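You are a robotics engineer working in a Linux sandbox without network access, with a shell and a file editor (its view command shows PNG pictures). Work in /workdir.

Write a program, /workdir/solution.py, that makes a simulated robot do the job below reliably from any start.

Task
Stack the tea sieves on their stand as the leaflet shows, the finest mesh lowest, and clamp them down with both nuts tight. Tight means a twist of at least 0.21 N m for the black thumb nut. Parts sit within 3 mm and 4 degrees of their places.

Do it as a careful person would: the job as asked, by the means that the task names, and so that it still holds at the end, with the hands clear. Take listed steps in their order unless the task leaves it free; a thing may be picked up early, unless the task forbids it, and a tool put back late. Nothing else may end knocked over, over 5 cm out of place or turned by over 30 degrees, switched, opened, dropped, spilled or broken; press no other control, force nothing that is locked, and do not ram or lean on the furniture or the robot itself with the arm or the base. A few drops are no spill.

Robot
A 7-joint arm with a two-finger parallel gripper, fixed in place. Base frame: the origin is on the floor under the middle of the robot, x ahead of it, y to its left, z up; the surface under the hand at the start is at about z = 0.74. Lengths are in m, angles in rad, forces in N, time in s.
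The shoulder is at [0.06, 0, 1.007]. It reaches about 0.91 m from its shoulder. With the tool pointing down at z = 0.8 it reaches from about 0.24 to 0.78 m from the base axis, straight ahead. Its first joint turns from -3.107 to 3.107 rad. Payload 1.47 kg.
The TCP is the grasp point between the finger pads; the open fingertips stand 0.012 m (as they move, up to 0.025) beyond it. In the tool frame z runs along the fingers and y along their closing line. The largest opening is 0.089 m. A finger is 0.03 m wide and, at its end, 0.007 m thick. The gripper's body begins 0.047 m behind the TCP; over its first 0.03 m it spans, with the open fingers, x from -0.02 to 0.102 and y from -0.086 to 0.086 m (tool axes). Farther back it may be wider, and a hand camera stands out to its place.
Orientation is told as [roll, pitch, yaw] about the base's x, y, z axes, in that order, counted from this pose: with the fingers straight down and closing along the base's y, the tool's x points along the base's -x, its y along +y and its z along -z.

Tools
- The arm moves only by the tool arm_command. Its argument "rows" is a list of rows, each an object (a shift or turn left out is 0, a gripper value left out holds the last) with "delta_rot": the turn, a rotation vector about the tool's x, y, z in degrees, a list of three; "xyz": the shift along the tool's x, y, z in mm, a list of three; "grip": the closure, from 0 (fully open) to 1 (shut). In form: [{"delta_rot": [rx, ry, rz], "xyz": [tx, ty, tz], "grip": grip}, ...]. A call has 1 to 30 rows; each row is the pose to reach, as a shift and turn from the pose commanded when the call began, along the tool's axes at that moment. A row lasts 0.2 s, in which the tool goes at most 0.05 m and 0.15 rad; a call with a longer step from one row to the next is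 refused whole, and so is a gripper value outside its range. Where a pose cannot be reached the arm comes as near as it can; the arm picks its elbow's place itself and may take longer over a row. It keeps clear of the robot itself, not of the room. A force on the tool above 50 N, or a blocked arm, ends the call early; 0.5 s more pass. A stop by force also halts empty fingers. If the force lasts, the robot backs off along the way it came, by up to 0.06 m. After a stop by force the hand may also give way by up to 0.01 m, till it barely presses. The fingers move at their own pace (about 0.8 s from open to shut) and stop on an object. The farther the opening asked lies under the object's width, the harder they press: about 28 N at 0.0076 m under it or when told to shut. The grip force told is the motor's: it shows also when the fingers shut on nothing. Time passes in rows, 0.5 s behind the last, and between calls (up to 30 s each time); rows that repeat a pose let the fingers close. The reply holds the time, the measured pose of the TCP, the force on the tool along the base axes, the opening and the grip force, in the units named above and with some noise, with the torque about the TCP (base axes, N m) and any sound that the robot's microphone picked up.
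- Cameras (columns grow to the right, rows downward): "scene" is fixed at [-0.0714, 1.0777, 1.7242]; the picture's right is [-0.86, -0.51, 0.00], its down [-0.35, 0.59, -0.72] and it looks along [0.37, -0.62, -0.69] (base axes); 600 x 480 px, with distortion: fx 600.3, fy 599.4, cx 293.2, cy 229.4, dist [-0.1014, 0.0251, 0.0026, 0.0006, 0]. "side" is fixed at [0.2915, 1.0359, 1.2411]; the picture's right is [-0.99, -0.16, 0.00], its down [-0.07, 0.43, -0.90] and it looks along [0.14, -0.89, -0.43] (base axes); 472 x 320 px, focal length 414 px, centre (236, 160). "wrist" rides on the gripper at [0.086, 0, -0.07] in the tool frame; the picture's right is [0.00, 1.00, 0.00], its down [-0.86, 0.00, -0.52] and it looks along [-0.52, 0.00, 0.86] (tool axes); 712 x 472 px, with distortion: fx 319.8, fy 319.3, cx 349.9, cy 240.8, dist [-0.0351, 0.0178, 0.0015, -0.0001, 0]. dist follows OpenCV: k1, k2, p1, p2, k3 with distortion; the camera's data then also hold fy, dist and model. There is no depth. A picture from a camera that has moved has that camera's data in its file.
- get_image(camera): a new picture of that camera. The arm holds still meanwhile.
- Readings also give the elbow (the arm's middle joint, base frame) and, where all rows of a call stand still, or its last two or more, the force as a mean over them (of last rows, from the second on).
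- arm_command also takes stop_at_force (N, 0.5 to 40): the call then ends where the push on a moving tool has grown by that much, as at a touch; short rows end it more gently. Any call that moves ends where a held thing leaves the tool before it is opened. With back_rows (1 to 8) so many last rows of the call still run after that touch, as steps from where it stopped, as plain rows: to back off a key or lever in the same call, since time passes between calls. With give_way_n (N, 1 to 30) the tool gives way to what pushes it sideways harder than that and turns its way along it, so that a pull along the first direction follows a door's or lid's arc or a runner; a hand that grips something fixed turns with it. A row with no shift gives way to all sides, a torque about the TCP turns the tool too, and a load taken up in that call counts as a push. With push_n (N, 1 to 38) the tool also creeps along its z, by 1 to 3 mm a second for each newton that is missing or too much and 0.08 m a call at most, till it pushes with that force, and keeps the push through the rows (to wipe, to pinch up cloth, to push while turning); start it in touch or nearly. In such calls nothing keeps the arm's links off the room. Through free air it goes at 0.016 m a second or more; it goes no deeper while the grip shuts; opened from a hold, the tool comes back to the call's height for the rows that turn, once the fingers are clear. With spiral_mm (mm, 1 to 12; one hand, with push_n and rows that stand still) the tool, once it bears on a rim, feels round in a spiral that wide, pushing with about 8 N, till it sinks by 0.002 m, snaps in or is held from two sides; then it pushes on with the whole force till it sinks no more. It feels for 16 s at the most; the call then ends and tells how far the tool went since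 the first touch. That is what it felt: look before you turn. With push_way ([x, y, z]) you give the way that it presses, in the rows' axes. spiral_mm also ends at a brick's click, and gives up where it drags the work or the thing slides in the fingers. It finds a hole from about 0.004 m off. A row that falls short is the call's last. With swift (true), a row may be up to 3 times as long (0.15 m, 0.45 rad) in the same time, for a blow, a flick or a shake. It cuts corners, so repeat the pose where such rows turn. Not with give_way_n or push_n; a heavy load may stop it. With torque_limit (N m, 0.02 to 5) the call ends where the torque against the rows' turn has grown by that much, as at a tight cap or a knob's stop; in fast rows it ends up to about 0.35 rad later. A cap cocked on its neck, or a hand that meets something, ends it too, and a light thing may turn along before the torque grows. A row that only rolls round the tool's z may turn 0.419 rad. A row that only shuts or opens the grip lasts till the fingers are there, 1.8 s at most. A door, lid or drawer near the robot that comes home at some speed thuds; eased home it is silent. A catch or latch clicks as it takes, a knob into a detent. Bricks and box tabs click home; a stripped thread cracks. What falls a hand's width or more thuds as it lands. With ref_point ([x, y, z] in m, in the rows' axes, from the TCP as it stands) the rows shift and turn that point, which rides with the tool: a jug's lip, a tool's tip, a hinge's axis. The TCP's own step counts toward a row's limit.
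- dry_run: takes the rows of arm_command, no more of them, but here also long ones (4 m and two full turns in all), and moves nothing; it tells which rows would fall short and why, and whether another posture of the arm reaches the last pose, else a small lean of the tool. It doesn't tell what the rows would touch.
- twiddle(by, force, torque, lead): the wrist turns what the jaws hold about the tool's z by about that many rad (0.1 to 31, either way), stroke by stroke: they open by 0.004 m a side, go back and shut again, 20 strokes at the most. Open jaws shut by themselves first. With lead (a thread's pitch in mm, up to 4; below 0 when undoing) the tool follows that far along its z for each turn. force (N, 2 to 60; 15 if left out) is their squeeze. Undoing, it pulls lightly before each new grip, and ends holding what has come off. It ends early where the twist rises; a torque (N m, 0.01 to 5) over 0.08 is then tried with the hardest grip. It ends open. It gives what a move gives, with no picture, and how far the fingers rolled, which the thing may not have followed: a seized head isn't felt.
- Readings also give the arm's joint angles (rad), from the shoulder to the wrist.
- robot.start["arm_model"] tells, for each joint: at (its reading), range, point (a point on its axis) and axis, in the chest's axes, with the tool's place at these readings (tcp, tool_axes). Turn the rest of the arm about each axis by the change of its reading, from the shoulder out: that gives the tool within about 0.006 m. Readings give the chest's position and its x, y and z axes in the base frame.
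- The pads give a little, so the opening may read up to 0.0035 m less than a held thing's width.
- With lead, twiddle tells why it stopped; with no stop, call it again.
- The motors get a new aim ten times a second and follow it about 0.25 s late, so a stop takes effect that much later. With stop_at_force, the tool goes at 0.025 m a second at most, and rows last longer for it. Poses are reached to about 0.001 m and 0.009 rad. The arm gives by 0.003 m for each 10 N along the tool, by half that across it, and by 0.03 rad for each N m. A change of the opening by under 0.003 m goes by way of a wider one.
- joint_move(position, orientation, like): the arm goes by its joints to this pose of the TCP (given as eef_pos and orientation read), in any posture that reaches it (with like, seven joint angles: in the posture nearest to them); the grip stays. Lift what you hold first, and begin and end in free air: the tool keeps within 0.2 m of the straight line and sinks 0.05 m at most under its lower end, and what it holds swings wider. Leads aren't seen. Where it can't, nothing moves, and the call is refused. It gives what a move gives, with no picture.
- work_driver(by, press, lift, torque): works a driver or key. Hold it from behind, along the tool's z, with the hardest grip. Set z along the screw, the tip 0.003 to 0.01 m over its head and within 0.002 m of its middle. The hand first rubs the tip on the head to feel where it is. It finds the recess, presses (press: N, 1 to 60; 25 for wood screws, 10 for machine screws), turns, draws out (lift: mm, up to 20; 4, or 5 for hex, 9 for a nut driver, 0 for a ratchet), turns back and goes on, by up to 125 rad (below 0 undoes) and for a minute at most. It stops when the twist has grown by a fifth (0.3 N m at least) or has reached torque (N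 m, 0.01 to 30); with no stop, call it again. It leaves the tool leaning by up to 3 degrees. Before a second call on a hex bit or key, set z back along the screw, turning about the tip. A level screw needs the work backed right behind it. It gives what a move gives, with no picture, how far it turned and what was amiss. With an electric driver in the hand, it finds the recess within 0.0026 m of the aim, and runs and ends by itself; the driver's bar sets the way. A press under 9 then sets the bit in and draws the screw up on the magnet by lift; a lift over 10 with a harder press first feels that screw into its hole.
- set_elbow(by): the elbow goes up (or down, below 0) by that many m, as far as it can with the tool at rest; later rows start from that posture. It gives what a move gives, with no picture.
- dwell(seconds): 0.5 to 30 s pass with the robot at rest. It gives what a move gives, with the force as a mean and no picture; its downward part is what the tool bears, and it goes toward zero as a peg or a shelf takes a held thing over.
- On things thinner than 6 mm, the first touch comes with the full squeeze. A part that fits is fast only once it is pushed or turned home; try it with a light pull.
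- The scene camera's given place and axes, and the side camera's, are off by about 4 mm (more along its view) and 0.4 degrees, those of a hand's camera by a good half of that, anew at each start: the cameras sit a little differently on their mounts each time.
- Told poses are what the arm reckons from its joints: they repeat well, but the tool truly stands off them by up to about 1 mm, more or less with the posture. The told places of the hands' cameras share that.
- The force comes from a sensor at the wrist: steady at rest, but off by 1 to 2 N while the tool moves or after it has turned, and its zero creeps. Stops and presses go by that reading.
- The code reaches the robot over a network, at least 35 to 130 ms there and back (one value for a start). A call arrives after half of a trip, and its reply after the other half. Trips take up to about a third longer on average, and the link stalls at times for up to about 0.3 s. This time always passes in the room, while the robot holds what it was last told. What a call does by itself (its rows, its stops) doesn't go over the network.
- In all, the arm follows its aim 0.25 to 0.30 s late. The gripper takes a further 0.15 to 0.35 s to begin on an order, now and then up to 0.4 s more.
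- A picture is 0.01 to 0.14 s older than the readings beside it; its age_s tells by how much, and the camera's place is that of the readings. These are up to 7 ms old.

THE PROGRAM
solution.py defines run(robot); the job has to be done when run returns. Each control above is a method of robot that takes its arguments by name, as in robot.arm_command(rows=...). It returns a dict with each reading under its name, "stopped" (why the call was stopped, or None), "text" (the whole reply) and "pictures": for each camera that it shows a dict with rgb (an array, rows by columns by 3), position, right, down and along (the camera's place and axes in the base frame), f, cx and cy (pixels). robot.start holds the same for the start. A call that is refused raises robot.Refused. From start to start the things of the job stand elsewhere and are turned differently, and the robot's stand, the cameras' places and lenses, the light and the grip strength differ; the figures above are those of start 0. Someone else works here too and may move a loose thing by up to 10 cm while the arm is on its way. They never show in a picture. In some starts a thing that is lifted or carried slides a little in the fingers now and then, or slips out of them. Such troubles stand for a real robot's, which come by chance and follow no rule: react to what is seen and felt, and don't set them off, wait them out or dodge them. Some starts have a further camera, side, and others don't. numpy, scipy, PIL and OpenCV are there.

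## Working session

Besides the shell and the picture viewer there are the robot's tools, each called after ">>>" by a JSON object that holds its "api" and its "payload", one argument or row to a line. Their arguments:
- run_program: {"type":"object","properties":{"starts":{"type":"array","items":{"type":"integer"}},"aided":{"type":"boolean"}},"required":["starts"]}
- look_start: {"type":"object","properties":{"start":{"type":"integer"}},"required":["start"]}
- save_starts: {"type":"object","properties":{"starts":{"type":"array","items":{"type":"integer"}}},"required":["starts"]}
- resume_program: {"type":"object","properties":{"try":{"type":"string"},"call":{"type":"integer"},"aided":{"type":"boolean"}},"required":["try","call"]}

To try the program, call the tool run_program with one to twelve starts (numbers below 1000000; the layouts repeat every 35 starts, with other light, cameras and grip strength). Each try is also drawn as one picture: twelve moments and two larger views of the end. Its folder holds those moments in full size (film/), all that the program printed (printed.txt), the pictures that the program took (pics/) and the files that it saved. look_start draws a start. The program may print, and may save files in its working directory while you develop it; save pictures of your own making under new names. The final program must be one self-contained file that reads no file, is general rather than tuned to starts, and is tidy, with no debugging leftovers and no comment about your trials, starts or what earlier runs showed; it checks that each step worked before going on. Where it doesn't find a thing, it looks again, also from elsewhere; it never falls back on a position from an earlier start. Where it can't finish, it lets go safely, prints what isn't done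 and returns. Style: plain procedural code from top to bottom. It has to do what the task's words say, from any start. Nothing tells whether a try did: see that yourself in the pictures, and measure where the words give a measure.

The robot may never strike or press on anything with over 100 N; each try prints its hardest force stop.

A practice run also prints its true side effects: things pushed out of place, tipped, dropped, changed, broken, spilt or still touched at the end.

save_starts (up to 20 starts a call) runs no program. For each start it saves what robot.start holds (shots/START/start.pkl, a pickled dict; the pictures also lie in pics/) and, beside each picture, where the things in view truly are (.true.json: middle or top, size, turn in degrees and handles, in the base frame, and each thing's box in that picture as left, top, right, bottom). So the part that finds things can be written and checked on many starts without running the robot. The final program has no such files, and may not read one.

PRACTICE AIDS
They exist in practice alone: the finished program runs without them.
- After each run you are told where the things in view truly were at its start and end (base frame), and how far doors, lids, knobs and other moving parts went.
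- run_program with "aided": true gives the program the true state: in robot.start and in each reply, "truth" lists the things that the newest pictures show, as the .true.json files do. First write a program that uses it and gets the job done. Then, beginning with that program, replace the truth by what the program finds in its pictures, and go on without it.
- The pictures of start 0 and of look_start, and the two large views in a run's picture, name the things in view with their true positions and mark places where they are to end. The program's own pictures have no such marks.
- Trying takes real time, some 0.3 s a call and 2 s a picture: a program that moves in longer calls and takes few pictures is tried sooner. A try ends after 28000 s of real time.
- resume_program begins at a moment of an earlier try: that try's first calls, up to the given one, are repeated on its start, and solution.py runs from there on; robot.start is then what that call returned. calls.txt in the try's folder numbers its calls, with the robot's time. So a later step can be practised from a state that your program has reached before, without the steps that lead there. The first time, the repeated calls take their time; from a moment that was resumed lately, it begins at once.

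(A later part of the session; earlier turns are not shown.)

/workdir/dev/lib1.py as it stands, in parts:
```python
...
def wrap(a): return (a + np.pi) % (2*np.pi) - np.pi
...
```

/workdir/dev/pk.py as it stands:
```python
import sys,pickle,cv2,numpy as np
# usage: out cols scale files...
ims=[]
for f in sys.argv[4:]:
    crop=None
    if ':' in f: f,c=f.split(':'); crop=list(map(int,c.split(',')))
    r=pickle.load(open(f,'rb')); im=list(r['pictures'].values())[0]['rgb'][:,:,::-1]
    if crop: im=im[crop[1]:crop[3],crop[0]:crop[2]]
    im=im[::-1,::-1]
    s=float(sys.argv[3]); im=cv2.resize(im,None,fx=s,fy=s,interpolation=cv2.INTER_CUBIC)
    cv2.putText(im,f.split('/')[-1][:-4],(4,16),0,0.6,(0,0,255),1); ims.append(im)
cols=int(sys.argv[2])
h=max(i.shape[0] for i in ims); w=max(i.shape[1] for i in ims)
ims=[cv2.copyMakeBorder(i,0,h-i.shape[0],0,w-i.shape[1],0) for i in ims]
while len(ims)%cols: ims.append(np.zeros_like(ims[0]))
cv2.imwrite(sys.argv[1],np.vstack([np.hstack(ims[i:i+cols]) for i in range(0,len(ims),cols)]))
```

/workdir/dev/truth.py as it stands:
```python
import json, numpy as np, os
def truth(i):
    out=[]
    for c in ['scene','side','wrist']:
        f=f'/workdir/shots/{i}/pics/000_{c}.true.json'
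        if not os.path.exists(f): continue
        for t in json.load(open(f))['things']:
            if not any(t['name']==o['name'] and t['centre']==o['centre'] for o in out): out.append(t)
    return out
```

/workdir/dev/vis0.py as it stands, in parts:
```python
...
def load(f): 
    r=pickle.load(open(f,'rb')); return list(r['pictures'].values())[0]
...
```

View /workdir/view/a.png

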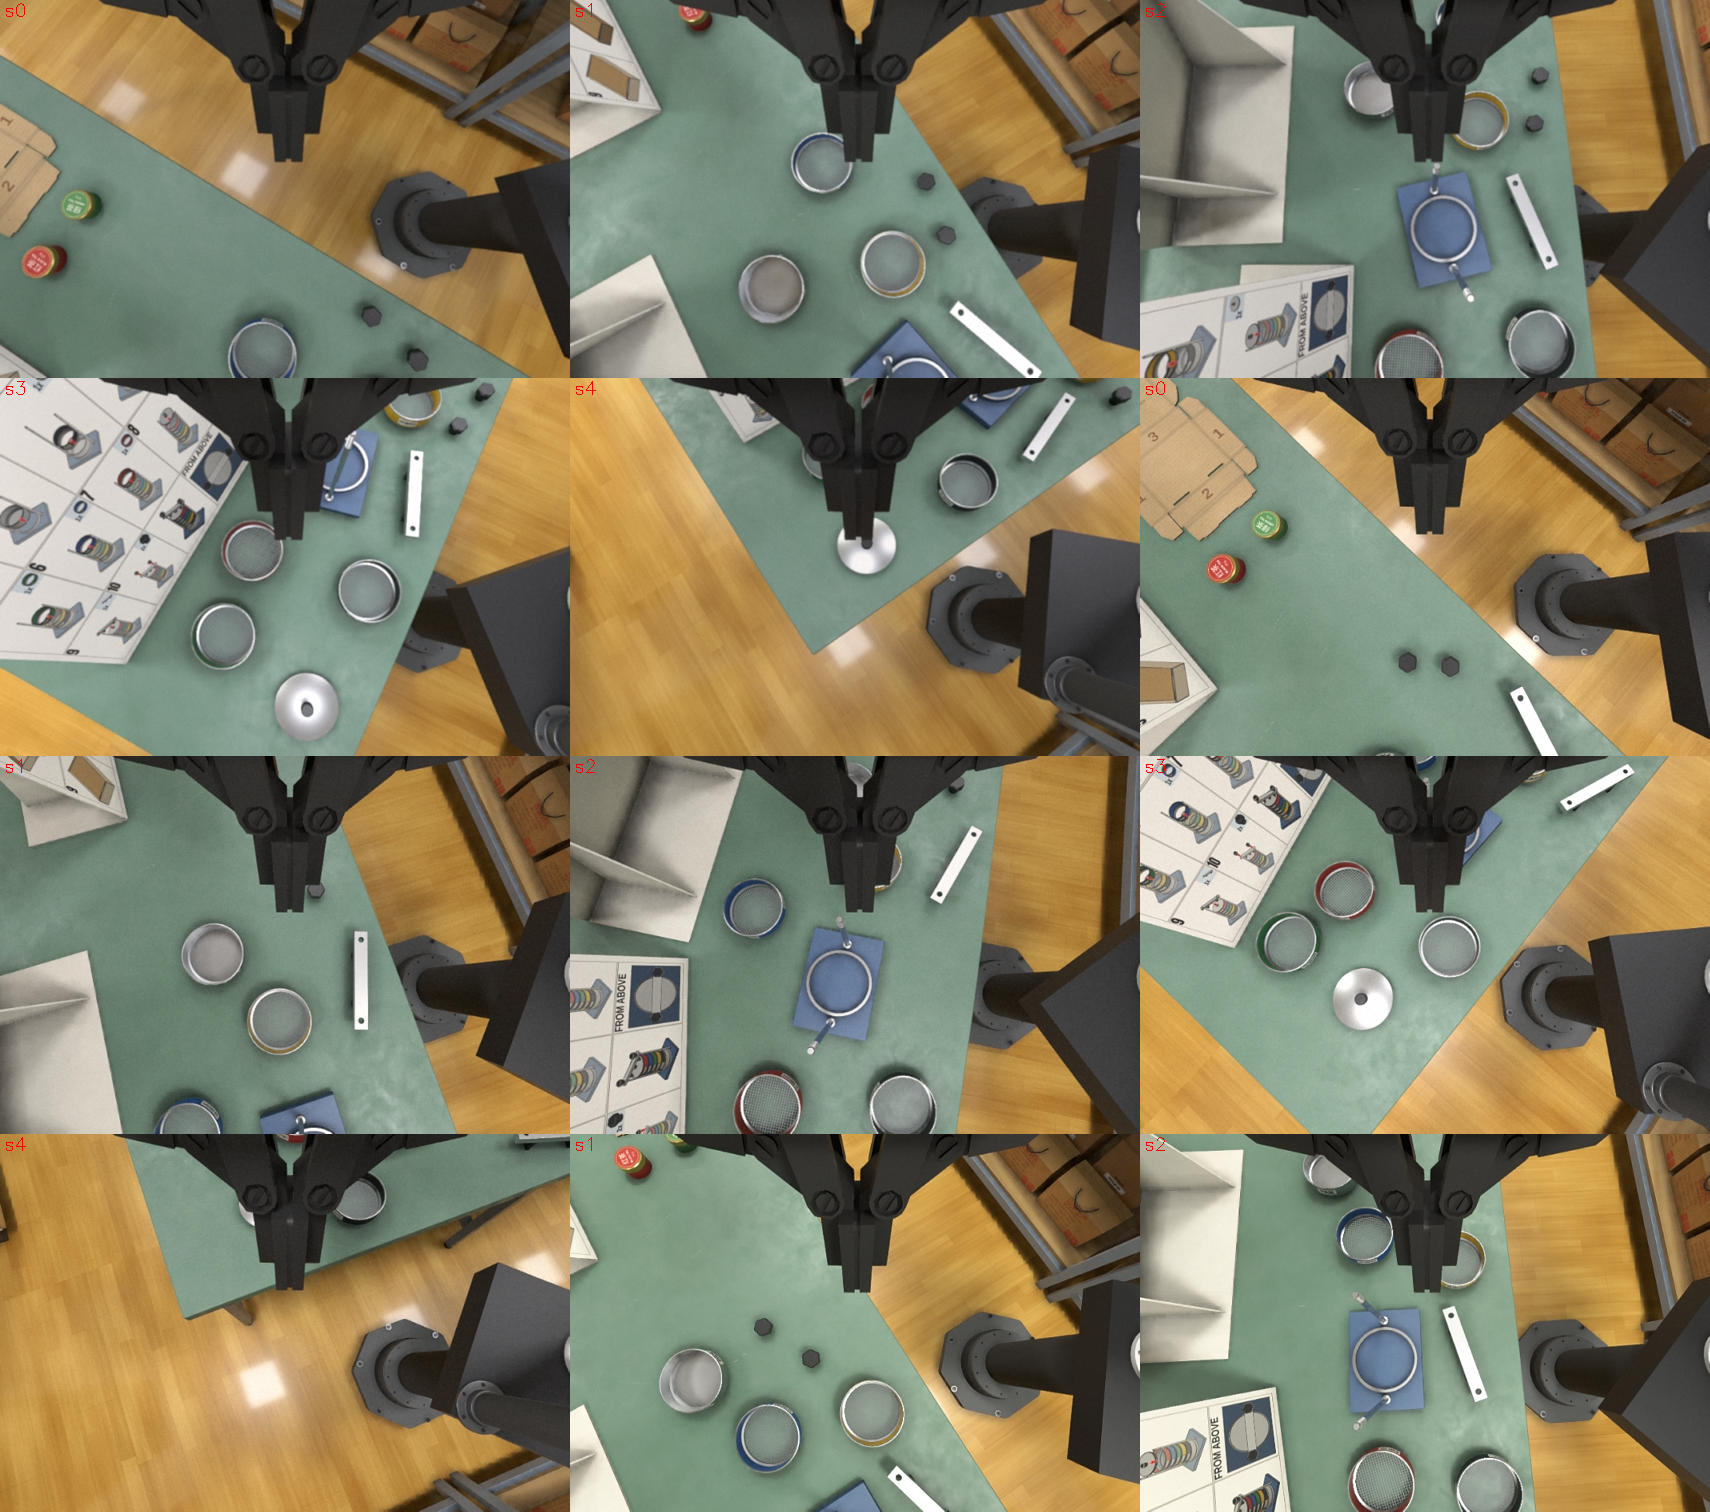

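```bash
cd /workdir; cat > dev/t1.py <<'E'
import sys; sys.path.insert(0,'dev')
from vis0 import *
from truth import truth
import glob
for d in sorted(glob.glob('runs/014_*')):
    out=[]
    for n in ['s0','s1','s2','s3','s4','c0','h1','h5']:
        try: p=load(f'{d}/{n}.pkl')
        except: continue
        f=cv2.GaussianBlur(p['rgb'],(0,0),2).reshape(-1,3).astype(float)
        m=(f[:,1]>f[:,0]*1.12)&(f[:,1]>f[:,2]*0.98)&(f[:,1]>50)
        out.append(tuple(np.median(f[m],0).astype(int).tolist()))
    print(d[5:],out, round(p['f']),round(p['cx']),round(p['cy']),p['rgb'].shape, np.round(p['dist'][:2],3))
az=[]
for i in range(35):
    T=[t for t in truth(i) if any(k in t['name'] for k in ['sieve','clamp','thumb']) and 'leaflet' not in t['name']]
    a=[np.degrees(np.arctan2(t['centre'][1],t['centre'][0]-.06)) for t in T]; az.append((round(min(a)),round(max(a))))
print(az)
print(pickle.load(open('runs/014_start1/s2.pkl','rb'))['truth'][:3])
E
python dev/t1.py
```

```text
014_start1 [(110, 133, 119), (115, 140, 125), (108, 131, 117), (126, 153, 138), (117, 141, 127), (114, 140, 124), (113, 137, 123), (106, 130, 115)] 320 350 241 (472, 712, 3) [-0.035  0.018]
014_start12 [(109, 130, 107), (108, 128, 106), (92, 109, 91), (107, 128, 106), (88, 104, 86), (101, 118, 100), (95, 113, 94), (101, 119, 100)] 320 350 241 (472, 712, 3) [-0.035  0.018]
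014_start16 [(102, 121, 105), (103, 123, 106), (118, 138, 120), (114, 136, 117), (121, 145, 124), (106, 126, 108), (113, 134, 116), (115, 136, 118)] 320 350 241 (472, 712, 3) [-0.035  0.018]
014_start18 [(94, 120, 104), (104, 131, 115), (93, 117, 103), (96, 118, 106), (91, 115, 102), (84, 106, 93), (90, 112, 100), (101, 128, 113)] 320 350 241 (472, 712, 3) [-0.035  0.018]
014_start19 [(111, 133, 116), (99, 118, 102), (97, 116, 101), (97, 116, 101), (122, 144, 126), (118, 139, 121), (96, 114, 99)] 320 350 241 (472, 712, 3) [-0.035  0.018]
014_start22 [(127, 152, 134), (110, 134, 117), (112, 135, 118), (136, 164, 145), (113, 136, 119), (120, 144, 126), (120, 144, 127)] 320 350 241 (472, 712, 3) [-0.035  0.018]
014_start28 [(98, 125, 114), (95, 120, 109), (90, 113, 104), (98, 123, 113), (105, 133, 122), (89, 112, 102)] 320 350 241 (472, 712, 3) [-0.035  0.018]
014_start30 [(95, 118, 101), (101, 124, 107), (101, 124, 107), (115, 142, 122), (104, 129, 110), (99, 123, 106), (99, 123, 106), (99, 123, 106)] 320 350 241 (472, 712, 3) [-0.035  0.018]
014_start31 [(108, 135, 125), (113, 142, 131), (101, 126, 117), (124, 152, 143), (115, 142, 133), (112, 140, 129), (104, 129, 121), (109, 136, 126)] 320 350 241 (472, 712, 3) [-0.035  0.018]
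014_start7 [(98, 125, 115), (87, 111, 103), (109, 135, 128), (107, 135, 126), (95, 120, 112), (95, 120, 112), (92, 116, 109), (92, 118, 110)] 320 350 241 (472, 712, 3) [-0.035  0.018]
014_start8 [(120, 149, 129), (108, 134, 116), (94, 116, 101), (102, 127, 110), (115, 143, 124), (102, 128, 110)] 320 350 241 (472, 712, 3) [-0.035  0.018]
014_start9 [(147, 178, 152), (131, 158, 134), (124, 152, 128), (138, 165, 141), (138, 165, 141), (134, 164, 138)] 320 350 241 (472, 712, 3) [-0.035  0.018]
[(-43, 59), (4, 89), (1, 79), (5, 100), (-6, 88), (2, 88), (25, 98), (-39, 48), (9, 84), (9, 80), (20, 83), (13, 102), (-25, 40), (15, 83), (-32, 43), (6, 83), (-31, 55), (-2, 93), (-104, 1), (6, 86), (-49, 49), (-2, 88), (8, 87), (11, 88), (0, 84), (13, 93), (-2, 85), (7, 91), (-54, 42), (0, 88), (-86, 5), (-3, 84), (2, 95), (2, 99), (15, 88)]
[{'name': 'sieve stand', 'centre': [0.444, 0.359, 0.836], 'size': [0.17, 0.124, 0.193], 'yaw': -33.0, 'tilt': 0, 'foot_top_z': [0.74, 0.933]}, {'name': 'sieve pan', 'centre': [0.704, 0.263, 0.754], 'size': [0.103, 0.103, 0.028], 'yaw': 140.0, 'tilt': 0, 'foot_top_z': [0.74, 0.768]}, {'name': 'black test sieve', 'centre': [0.213, 0.388, 0.754], 'size': [0.103, 0.103, 0.028], 'yaw': -134.0, 'tilt': 0, 'foot_top_z': [0.74, 0.768]}]
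```

```bash
cd /workdir; python dev/pk.py view/a.png 3 0.8 runs/014_start1/h{0,1,2,3,4,5,6}.pkl runs/014_start1/c{0,1}.pkl runs/014_start30/h{0,2,4}.pkl
```

```text
(no output)
```

View /workdir/view/a.png

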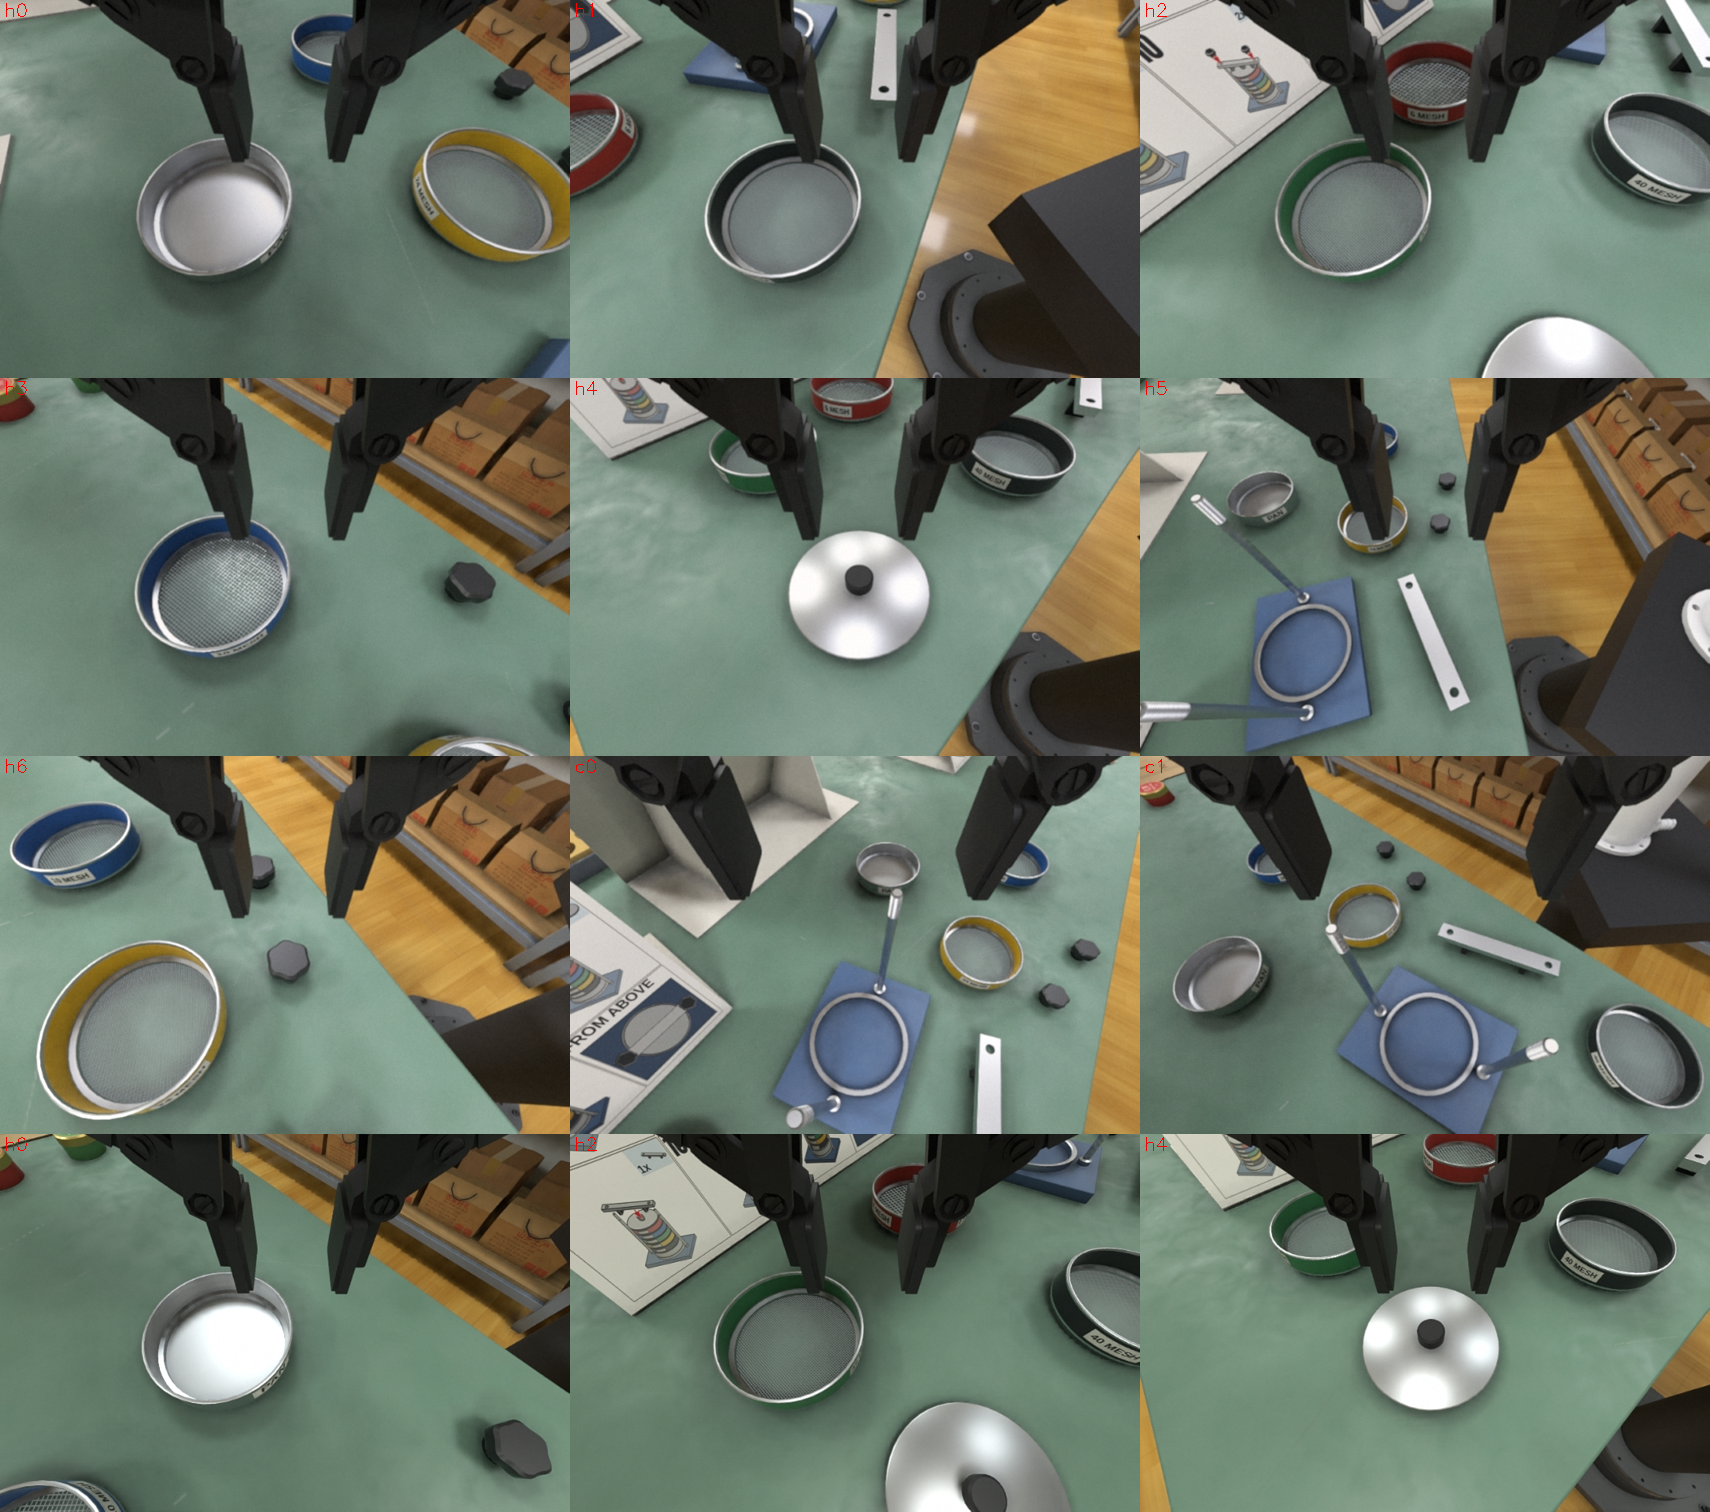

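```bash
cd /workdir; cat > dev/t2.py <<'E'
import sys; sys.path.insert(0,'dev')
from lib1 import *
from truth import truth
s=pickle.load(open('shots/0/start.pkl','rb')); m=s['arm_model']
print(m)
rr=[]
for i in range(35):
    s=pickle.load(open(f'shots/{i}/start.pkl','rb'))
    t=[t for t in truth(i) if t['name']=='sieve stand'][0]; c=np.array(t['centre'][:2]); u=np.array([np.cos(np.radians(t['yaw'])),np.sin(np.radians(t['yaw']))])
    r=[np.linalg.norm(c+k*0.066*u-[.06,0]) for k in(1,-1)]
    az=np.arctan2(c[1],c[0]-.06)
    rr.append((i,round(min(r),2),round(max(r),3),int(np.degrees(wrap(np.radians(t['yaw'])-az))), round(s['chest position'][2],3)))
print(*rr)
E
python dev/t2.py | sed 's/np.float64//g'
```

```text
{'at': [0.70075, -0.21939, -0.02635, 1.96, -0.00576, 1.40115, -2.46475], 'range': [[-3.05433, 3.05433], [-2.02458, 2.05949], [-3.05433, 3.05433], [-0.05236, 3.15905], [-3.05433, 3.05433], [-1.65806, 3.10669], [-3.05433, 3.05433]], 'point': [[0.06, 0.0, 0.0], [0.06, 0.0, 0.0], [0.0113, -0.0411, 0.286], [0.0513, -0.0091, 0.2974], [0.3251, 0.2099, 0.3159], [0.3251, 0.2099, 0.3159], [0.3844, 0.2575, 0.2188]], 'axis': [[0.0, 0.0, 1.0], [-0.6448, 0.7643, 0.0], [-0.1663, -0.1403, 0.976], [-0.6249, 0.7807, 0.0057], [0.7688, 0.6167, -0.1691], [-0.6257, 0.7801, 0.0001], [-0.0002, -0.0001, -1.0]], 'slides': [False, False, False, False, False, False, False], 'tcp': [0.3844, 0.2575, 0.069], 'tool_axes': [[-1.0, 0.0008, 0.0002], [0.0008, 1.0, -0.0001], [-0.0002, -0.0001, -1.0]]}
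(0, (0.43), (0.463), -105, 1.007) (1, (0.51), (0.545), -76, 1.007) (2, (0.57), (0.593), -81, 1.007) (3, (0.49), (0.524), -103, 1.007) (4, (0.48), (0.482), -87, 1.007) (5, (0.54), (0.548), -94, 1.007) (6, (0.54), (0.575), -106, 1.007) (7, (0.42), (0.549), 169, 1.007) (8, (0.53), (0.56), -77, 1.007) (9, (0.62), (0.631), -86, 1.007) (10, (0.58), (0.578), -91, 1.007) (11, (0.51), (0.551), -108, 1.007) (12, (0.54), (0.673), -178, 1.007) (13, (0.59), (0.589), -89, 1.007) (14, (0.47), (0.601), -179, 1.007) (15, (0.57), (0.581), -86, 1.007) (16, (0.33), (0.463), 3, 1.007) (17, (0.48), (0.488), -92, 1.007) (18, (0.33), (0.458), 12, 1.007) (19, (0.51), (0.64), 0, 1.007) (20, (0.43), (0.561), 173, 1.007) (21, (0.49), (0.518), -77, 1.007) (22, (0.57), (0.6), -101, 1.007) (23, (0.59), (0.621), -102, 1.007) (24, (0.52), (0.533), -85, 1.007) (25, (0.52), (0.53), -84, 1.007) (26, (0.52), (0.517), -90, 1.007) (27, (0.49), (0.522), -103, 1.007) (28, (0.51), (0.526), -80, 1.007) (29, (0.55), (0.564), -94, 1.007) (30, (0.43), (0.563), 4, 1.007) (31, (0.49), (0.508), -83, 1.007) (32, (0.5), (0.538), -72, 1.007) (33, (0.47), (0.505), -103, 1.007) (34, (0.48), (0.494), -97, 1.007)
```

```bash
cd /workdir; mkdir -p src; cat > src/a_head.py <<'E'
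"""Stack the tea sieves on their stand, finest mesh lowest, and clamp them with both thumb nuts."""
import math

import cv2
import numpy as np
from scipy import ndimage
from scipy.optimize import least_squares
from scipy.spatial.transform import Rotation

UP = np.array([0.0, 0.0, 1.0])

# The robot.
SHOULDER = np.array([0.06, 0.0, 1.007])
TOOL_DOWN = np.diag([-1.0, 1.0, -1.0])
UPPER_ARM, FOREARM, WRIST_OFFSET, TOOL_LENGTH = 0.2977, 0.3512, 0.076, 0.247
STRETCH = 0.638             # farthest distance from shoulder to wrist that is used
SPIN_LIMIT = 2.75           # farthest turn of the last joint that is used
OPENING = 0.089
FINGERTIP = 0.0243          # how far the nearly shut fingers stand beyond the TCP
CAMERA = np.array([0.086, 0.0, -0.07])

# The kit. Heights are counted from the table.
TABLE = 0.74
TABLE_RGB = np.array([0.82, 1.0, 0.89], np.float32)
CUPS = ["pan", "black", "yellow", "green", "blue", "red"]       # the leaflet's order, from below
WALL_RGB = {"pan": (1.0, 1.0, 1.0), "black": (0.2, 0.2, 0.2), "yellow": (1.1, 0.85, 0.15),
            "green": (0.2, 0.55, 0.27), "blue": (0.2, 0.42, 0.8), "red": (0.7, 0.2, 0.2)}
RIM, CUP_HEIGHT, PITCH, SPIGOT = 0.0503, 0.028, 0.022, 0.006
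PLATE, PLATE_TOP, RING_TOP, SEAT = (0.085, 0.062), 0.014, 0.022, 0.016
ROD, ROD_RADIUS, ROD_TOP = 0.066, 0.004, 0.193

state = {}

E
cat > src/c_see.py <<'E'

# ---------------------------------------------------------------- pictures

def table_colour(rgb):
    """The table's colour in a picture: the commonest greyish green."""
    pixels = cv2.resize(rgb, None, fx=0.125, fy=0.125, interpolation=cv2.INTER_AREA).reshape(-1, 3) + 1
    tints = pixels / pixels[:, 1:2]
    tint = state.get("tint", TABLE_RGB)
    for width in (0.1, 0.07, 0.05, 0.04):
        near = (np.linalg.norm(tints - tint, axis=1) < width) & (pixels[:, 1] > 40)
        if near.mean() < 0.04:
            return tint * np.median(pixels[:, 1])
        tint = np.median(tints[near], axis=0)
    if near.mean() > 0.2:
        state["tint"] = tint
    return tint * np.median(pixels[near, 1])


def make_view(picture, opening):
    """A picture with its colours set against the table's, and a mask that leaves out the hand."""
    rgb = picture["rgb"].astype(np.float32)
    u, _, v = np.linalg.svd(np.column_stack([picture["right"], picture["down"], picture["along"]]))
    view = dict(picture, axes=u @ v, img=(rgb * TABLE_RGB / table_colour(rgb)).astype(np.float32))
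    gap = opening / 2
    outline = np.array([(0.09 + 8.5 * gap, 0.06), (0.17 + 11 * gap, 0.19), (0.23 + 14 * gap, 0.36),
                        (0.38 + 12 * gap, 0.47), (0.70 + 5 * gap, 0.76)])
    outline = np.vstack([outline, outline[::-1] * (-1, 1)]) * view["f"] + (view["cx"], view["cy"])
    view["seen"] = cv2.fillPoly(np.ones(rgb.shape[:2], np.uint8), [outline.astype(np.int32)], 0)
    return view


def camera_pose(view, mount=None):
    """Place and axes of the camera, with the error of its mount taken out."""
    mount = state["mount"] if mount is None else mount
    return view["position"] + view["axes"] @ mount[:3], view["axes"] @ Rotation.from_rotvec(mount[3:]).as_matrix()


def project(view, points, mount=None):
    place, axes = camera_pose(view, mount)
    q = (points - place) @ axes
    depth = np.maximum(q[..., 2], 0.01)
    x, y = np.clip(q[..., 0] / depth, -3, 3), np.clip(q[..., 1] / depth, -3, 3)
    k1, k2, p1, p2, k3 = view.get("dist", (0,) * 5)
    r2 = x * x + y * y
    gain = 1 + r2 * (k1 + r2 * (k2 + r2 * k3))
    u = view["f"] * (x * gain + 2 * p1 * x * y + p2 * (r2 + 2 * x * x)) + view["cx"]
    v = view.get("fy", view["f"]) * (y * gain + p1 * (r2 + 2 * y * y) + 2 * p2 * x * y) + view["cy"]
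    return np.stack([u, v], -1)


def sample(view, points):
    """The colours at these points of the room, and whether each is in view."""
    uv = project(view, points).astype(np.float32).reshape(-1, points.shape[-2], 2)
    colours = cv2.remap(view["img"], uv, None, cv2.INTER_LINEAR, borderMode=cv2.BORDER_REPLICATE)
    seen = cv2.remap(view["seen"], uv, None, cv2.INTER_NEAREST)
    return colours.reshape(points.shape), seen.reshape(points.shape[:-1]) > 0


def grid(centre, half, step, z):
    xs, ys = (np.arange(c - half, c + half, step) for c in centre[:2])
    return np.stack(np.meshgrid(xs, ys, [z], indexing="ij"), -1)[:, :, 0]


def mosaic(views, points):
    """The level plane through these points as seen from above, each spot from the nearest camera."""
    image = np.zeros(points.shape, np.float32)
    best = np.full(points.shape[:2], np.inf)
    for view in views:
        colours, seen = sample(view, points)
        distance = np.where(seen, ((points - view["position"]) ** 2).sum(-1), np.inf)
        image[distance < best] = colours[distance < best]
        best = np.minimum(best, distance)
    return image, np.isfinite(best)


def tint_gap(colours, rgb):
    """How far the hue of these colours lies from the given one."""
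    tints = colours / (colours.mean(-1, keepdims=True) + 1e-3)
    return np.linalg.norm(tints - np.float32(rgb) / np.mean(rgb), axis=-1)


def is_table(colours):
    gap = tint_gap(colours, TABLE_RGB)
    return (gap < 0.13) & (gap < tint_gap(colours, (1, 1, 1))) & (colours[..., 1] > 0.3)


def is_grey(colours):
    gap = tint_gap(colours, (1, 1, 1))
    return (gap < 0.16) & (gap < tint_gap(colours, TABLE_RGB))


def is_blue(colours):
    return (colours[..., 2] > 1.15 * colours[..., 1]) & (colours[..., 2] > 1.35 * colours[..., 0])

E
cat > dev/h.py <<'E'
import sys,glob,pickle,time; sys.path.insert(0,'/workdir/dev')
exec(''.join(open(f).read() for f in sorted(glob.glob('/workdir/src/*.py'))))
state['mount']=np.zeros(6)
NAME={'pan':'sieve pan','lid':'sieve lid','bar':'clamp bar','nut':'black thumb nut','stand':'sieve stand',**{c:c+' test sieve' for c in CUPS[1:]}}
def lv(f,opening=0.0):
    r=pickle.load(open(f,'rb')); v=make_view(r['pictures']['wrist'],r.get('opening',opening)); v['truth']=r.get('truth'); v['file']=f; return v
def tr(v,k): return [t for t in v['truth'] if t['name']==NAME[k]]
def bgr(im): return np.clip(im[...,::-1]*130,0,255).astype(np.uint8).copy()
def tile(ims,cols,out='/workdir/view/a.png'):
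    h=max(i.shape[0] for i in ims); w=max(i.shape[1] for i in ims)
    ims=[cv2.copyMakeBorder(i,0,h-i.shape[0],0,w-i.shape[1],0) for i in ims]
    while len(ims)%cols: ims.append(np.zeros_like(ims[0]))
    cv2.imwrite(out,np.vstack([np.hstack(ims[i:i+cols]) for i in range(0,len(ims),cols)]))
np.set_printoptions(suppress=True,linewidth=200,precision=4)
E
cat > dev/t3.py <<'E'
from h import *
ims=[]
for d in ['1','12','7','9']:
    state.pop('tint',None)
    V=[lv(f'runs/014_start{d}/s{k}.pkl') for k in range(5)]
    c=tr(V[2],'stand')[0]['centre']; t=time.time()
    P=grid(c,0.5,0.002,0.767); im,ok=mosaic(V,P); b=cv2.GaussianBlur(im,(0,0),0.8)
    m=np.stack([is_blue(b),is_table(b),is_grey(b)],-1).astype(np.uint8)*255; print(time.time()-t,state['tint'])
    ims+=[bgr(im),m]
tile(ims,4)
E
python dev/t3.py
```

```text
0.33405280113220215 [0.8264 1.     0.9032]
0.2801520824432373 [0.8441 1.     0.8371]
0.20135188102722168 [0.7866 1.     0.931 ]
0.19542622566223145 [0.8344 1.     0.8561]
```

View /workdir/view/a.png

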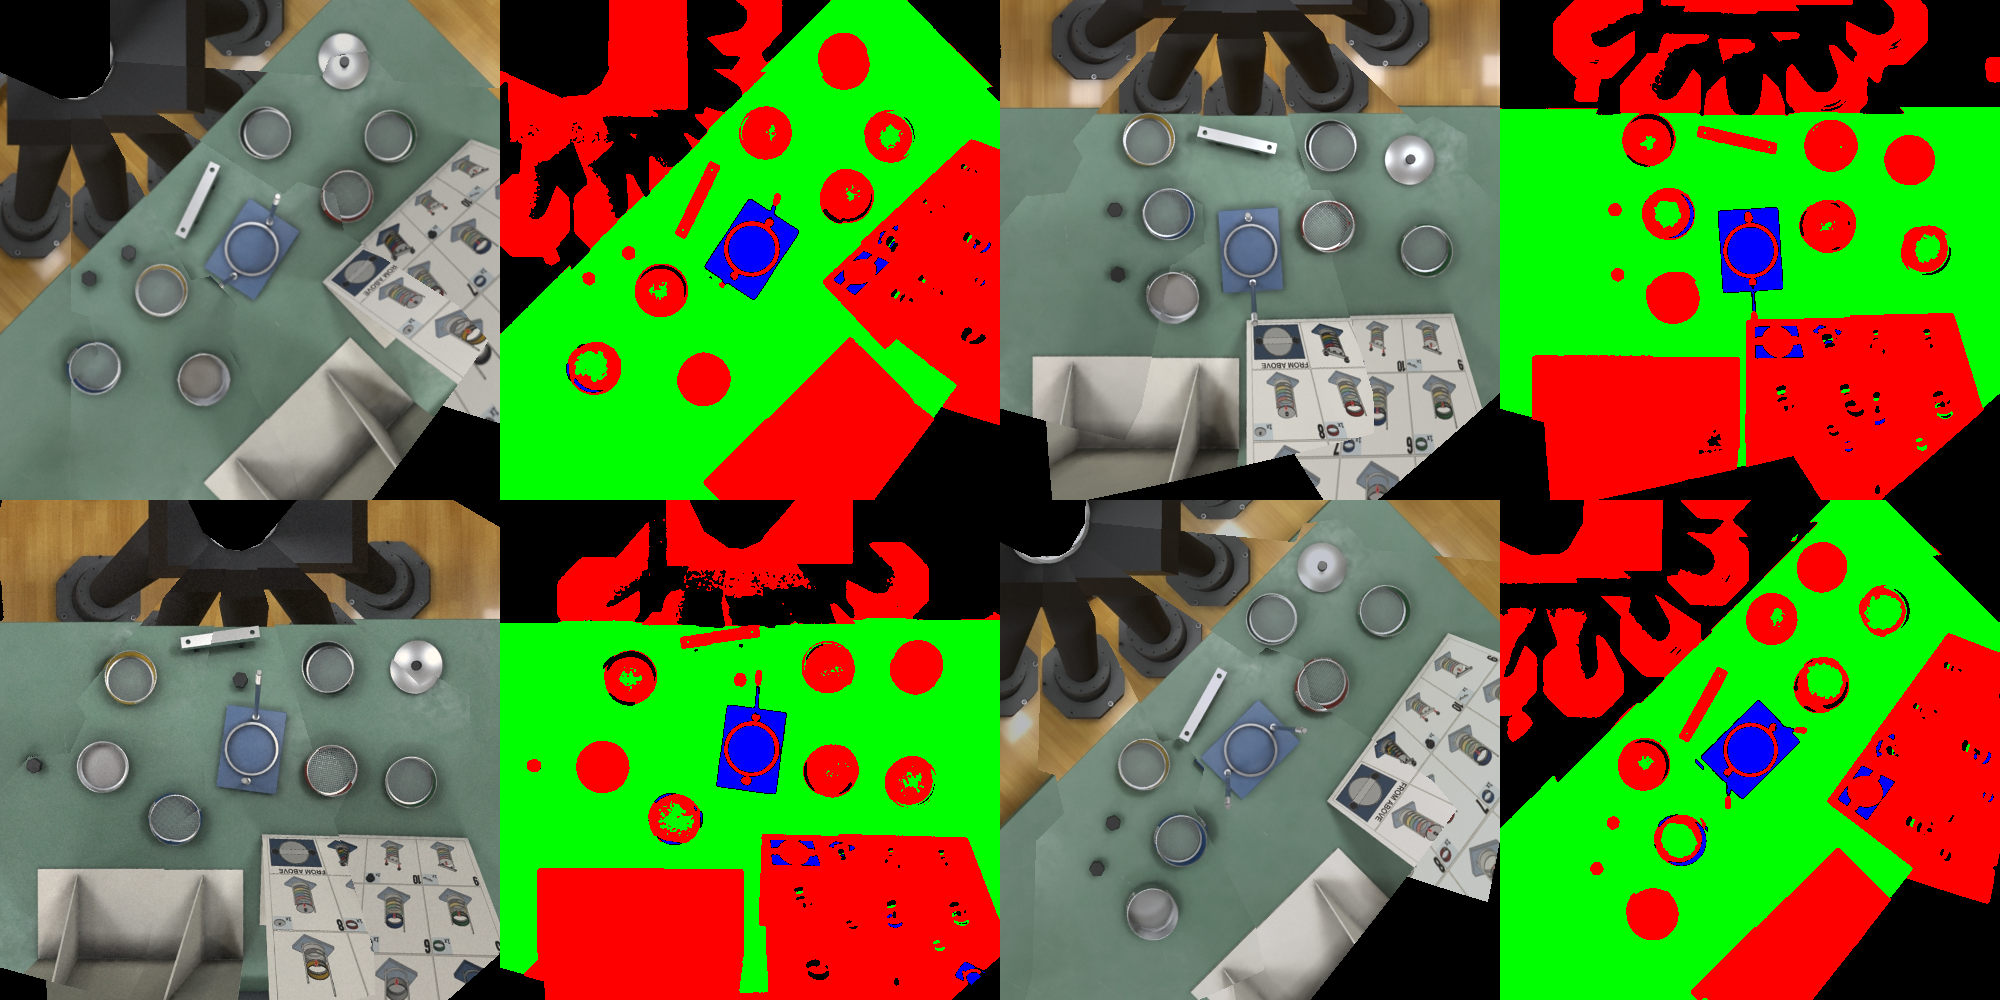

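```bash
cd /workdir; ls runs/010_start0/*.pkl runs/011_start0/*.pkl runs/013_start0/*.pkl | xargs -n1 basename | tr '\n' ' '; cat > dev/t4.py <<'E'
from h import *
ims=[]
for d in ['1','12','7','16','18','30']:
    state.pop('tint',None); lv(f'runs/014_start{d}/s2.pkl')
    v=lv(f'runs/014_start{d}/h6.pkl',0.035)
    t=min(tr(v,'nut'),key=lambda t:np.linalg.norm(np.array(t['centre'])-v['position']))
    P=grid(t['centre'],0.03,0.00022,0.761); im,ok=sample(v,P); ims.append(bgr(im*1.3)); print(t['yaw'],v['position']-t['centre'])
for f in ['runs/011_start0/nut_g.pkl','runs/011_start0/nut_1.pkl','runs/011_start0/nut_3.pkl']:
    v=lv(f,0.027); ims.append(cv2.resize(bgr(v['img'][110:330,240:460]*1.3),(273,273),interpolation=cv2.INTER_CUBIC)[::-1,::-1])
for f in ['runs/010_start0/bar_1.pkl','runs/010_start0/bar_3.pkl','runs/010_start0/sievelid_1.pkl']:
    v=lv(f,0.022); ims.append(cv2.resize(bgr(v['img'][0:420,140:560]),(273,273),interpolation=cv2.INTER_AREA)[::-1,::-1])
tile(ims,6)
E
python dev/t4.py
```

```text
bar_0.pkl bar_1.pkl bar_2.pkl bar_3.pkl bar_g.pkl bar_h.pkl blacktes_0.pkl blacktes_1.pkl blacktes_2.pkl blacktes_4.pkl blacktes_5.pkl blacktes_h.pkl bluetest_0.pkl bluetest_1.pkl bluetest_2.pkl bluetest_4.pkl bluetest_5.pkl bluetest_h.pkl greentes_0.pkl greentes_1.pkl greentes_2.pkl greentes_4.pkl greentes_5.pkl greentes_h.pkl redtests_0.pkl redtests_1.pkl redtests_2.pkl redtests_4.pkl redtests_5.pkl redtests_h.pkl sievelid_0.pkl sievelid_1.pkl sievelid_2.pkl sievelid_4.pkl sievelid_5.pkl sievelid_h.pkl sievepan_0.pkl sievepan_1.pkl sievepan_2.pkl sievepan_4.pkl sievepan_5.pkl sievepan_h.pkl yellowte_0.pkl yellowte_1.pkl yellowte_2.pkl yellowte_4.pkl yellowte_5.pkl yellowte_h.pkl bar_1.pkl bar_2.pkl bar_3.pkl bar_4.pkl bluetest_1.pkl bluetest_2.pkl bluetest_4.pkl bluetest_5.pkl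 greentes_1.pkl greentes_2.pkl greentes_4.pkl greentes_5.pkl nut_0.pkl nut_1.pkl nut_2.pkl nut_3.pkl nut_g.pkl nut_h.pkl redtests_1.pkl redtests_2.pkl redtests_4.pkl redtests_5.pkl sievelid_1.pkl sievelid_2.pkl sievelid_4.pkl sievelid_5.pkl x.pkl nut_1.pkl nut_3.pkl nut_4.pkl nut_5.pkl nut_6.pkl nut_7.pkl x.pkl -34.0 [-0.0242  0.0821  0.1708]
-176.0 [0.0361 0.0773 0.1712]
22.0 [0.0536 0.0683 0.1706]
0.0 [-0.0294  0.0697  0.1716]
114.0 [ 0.0861 -0.0047  0.1709]
26.0 [0.0738 0.0457 0.3104]
```

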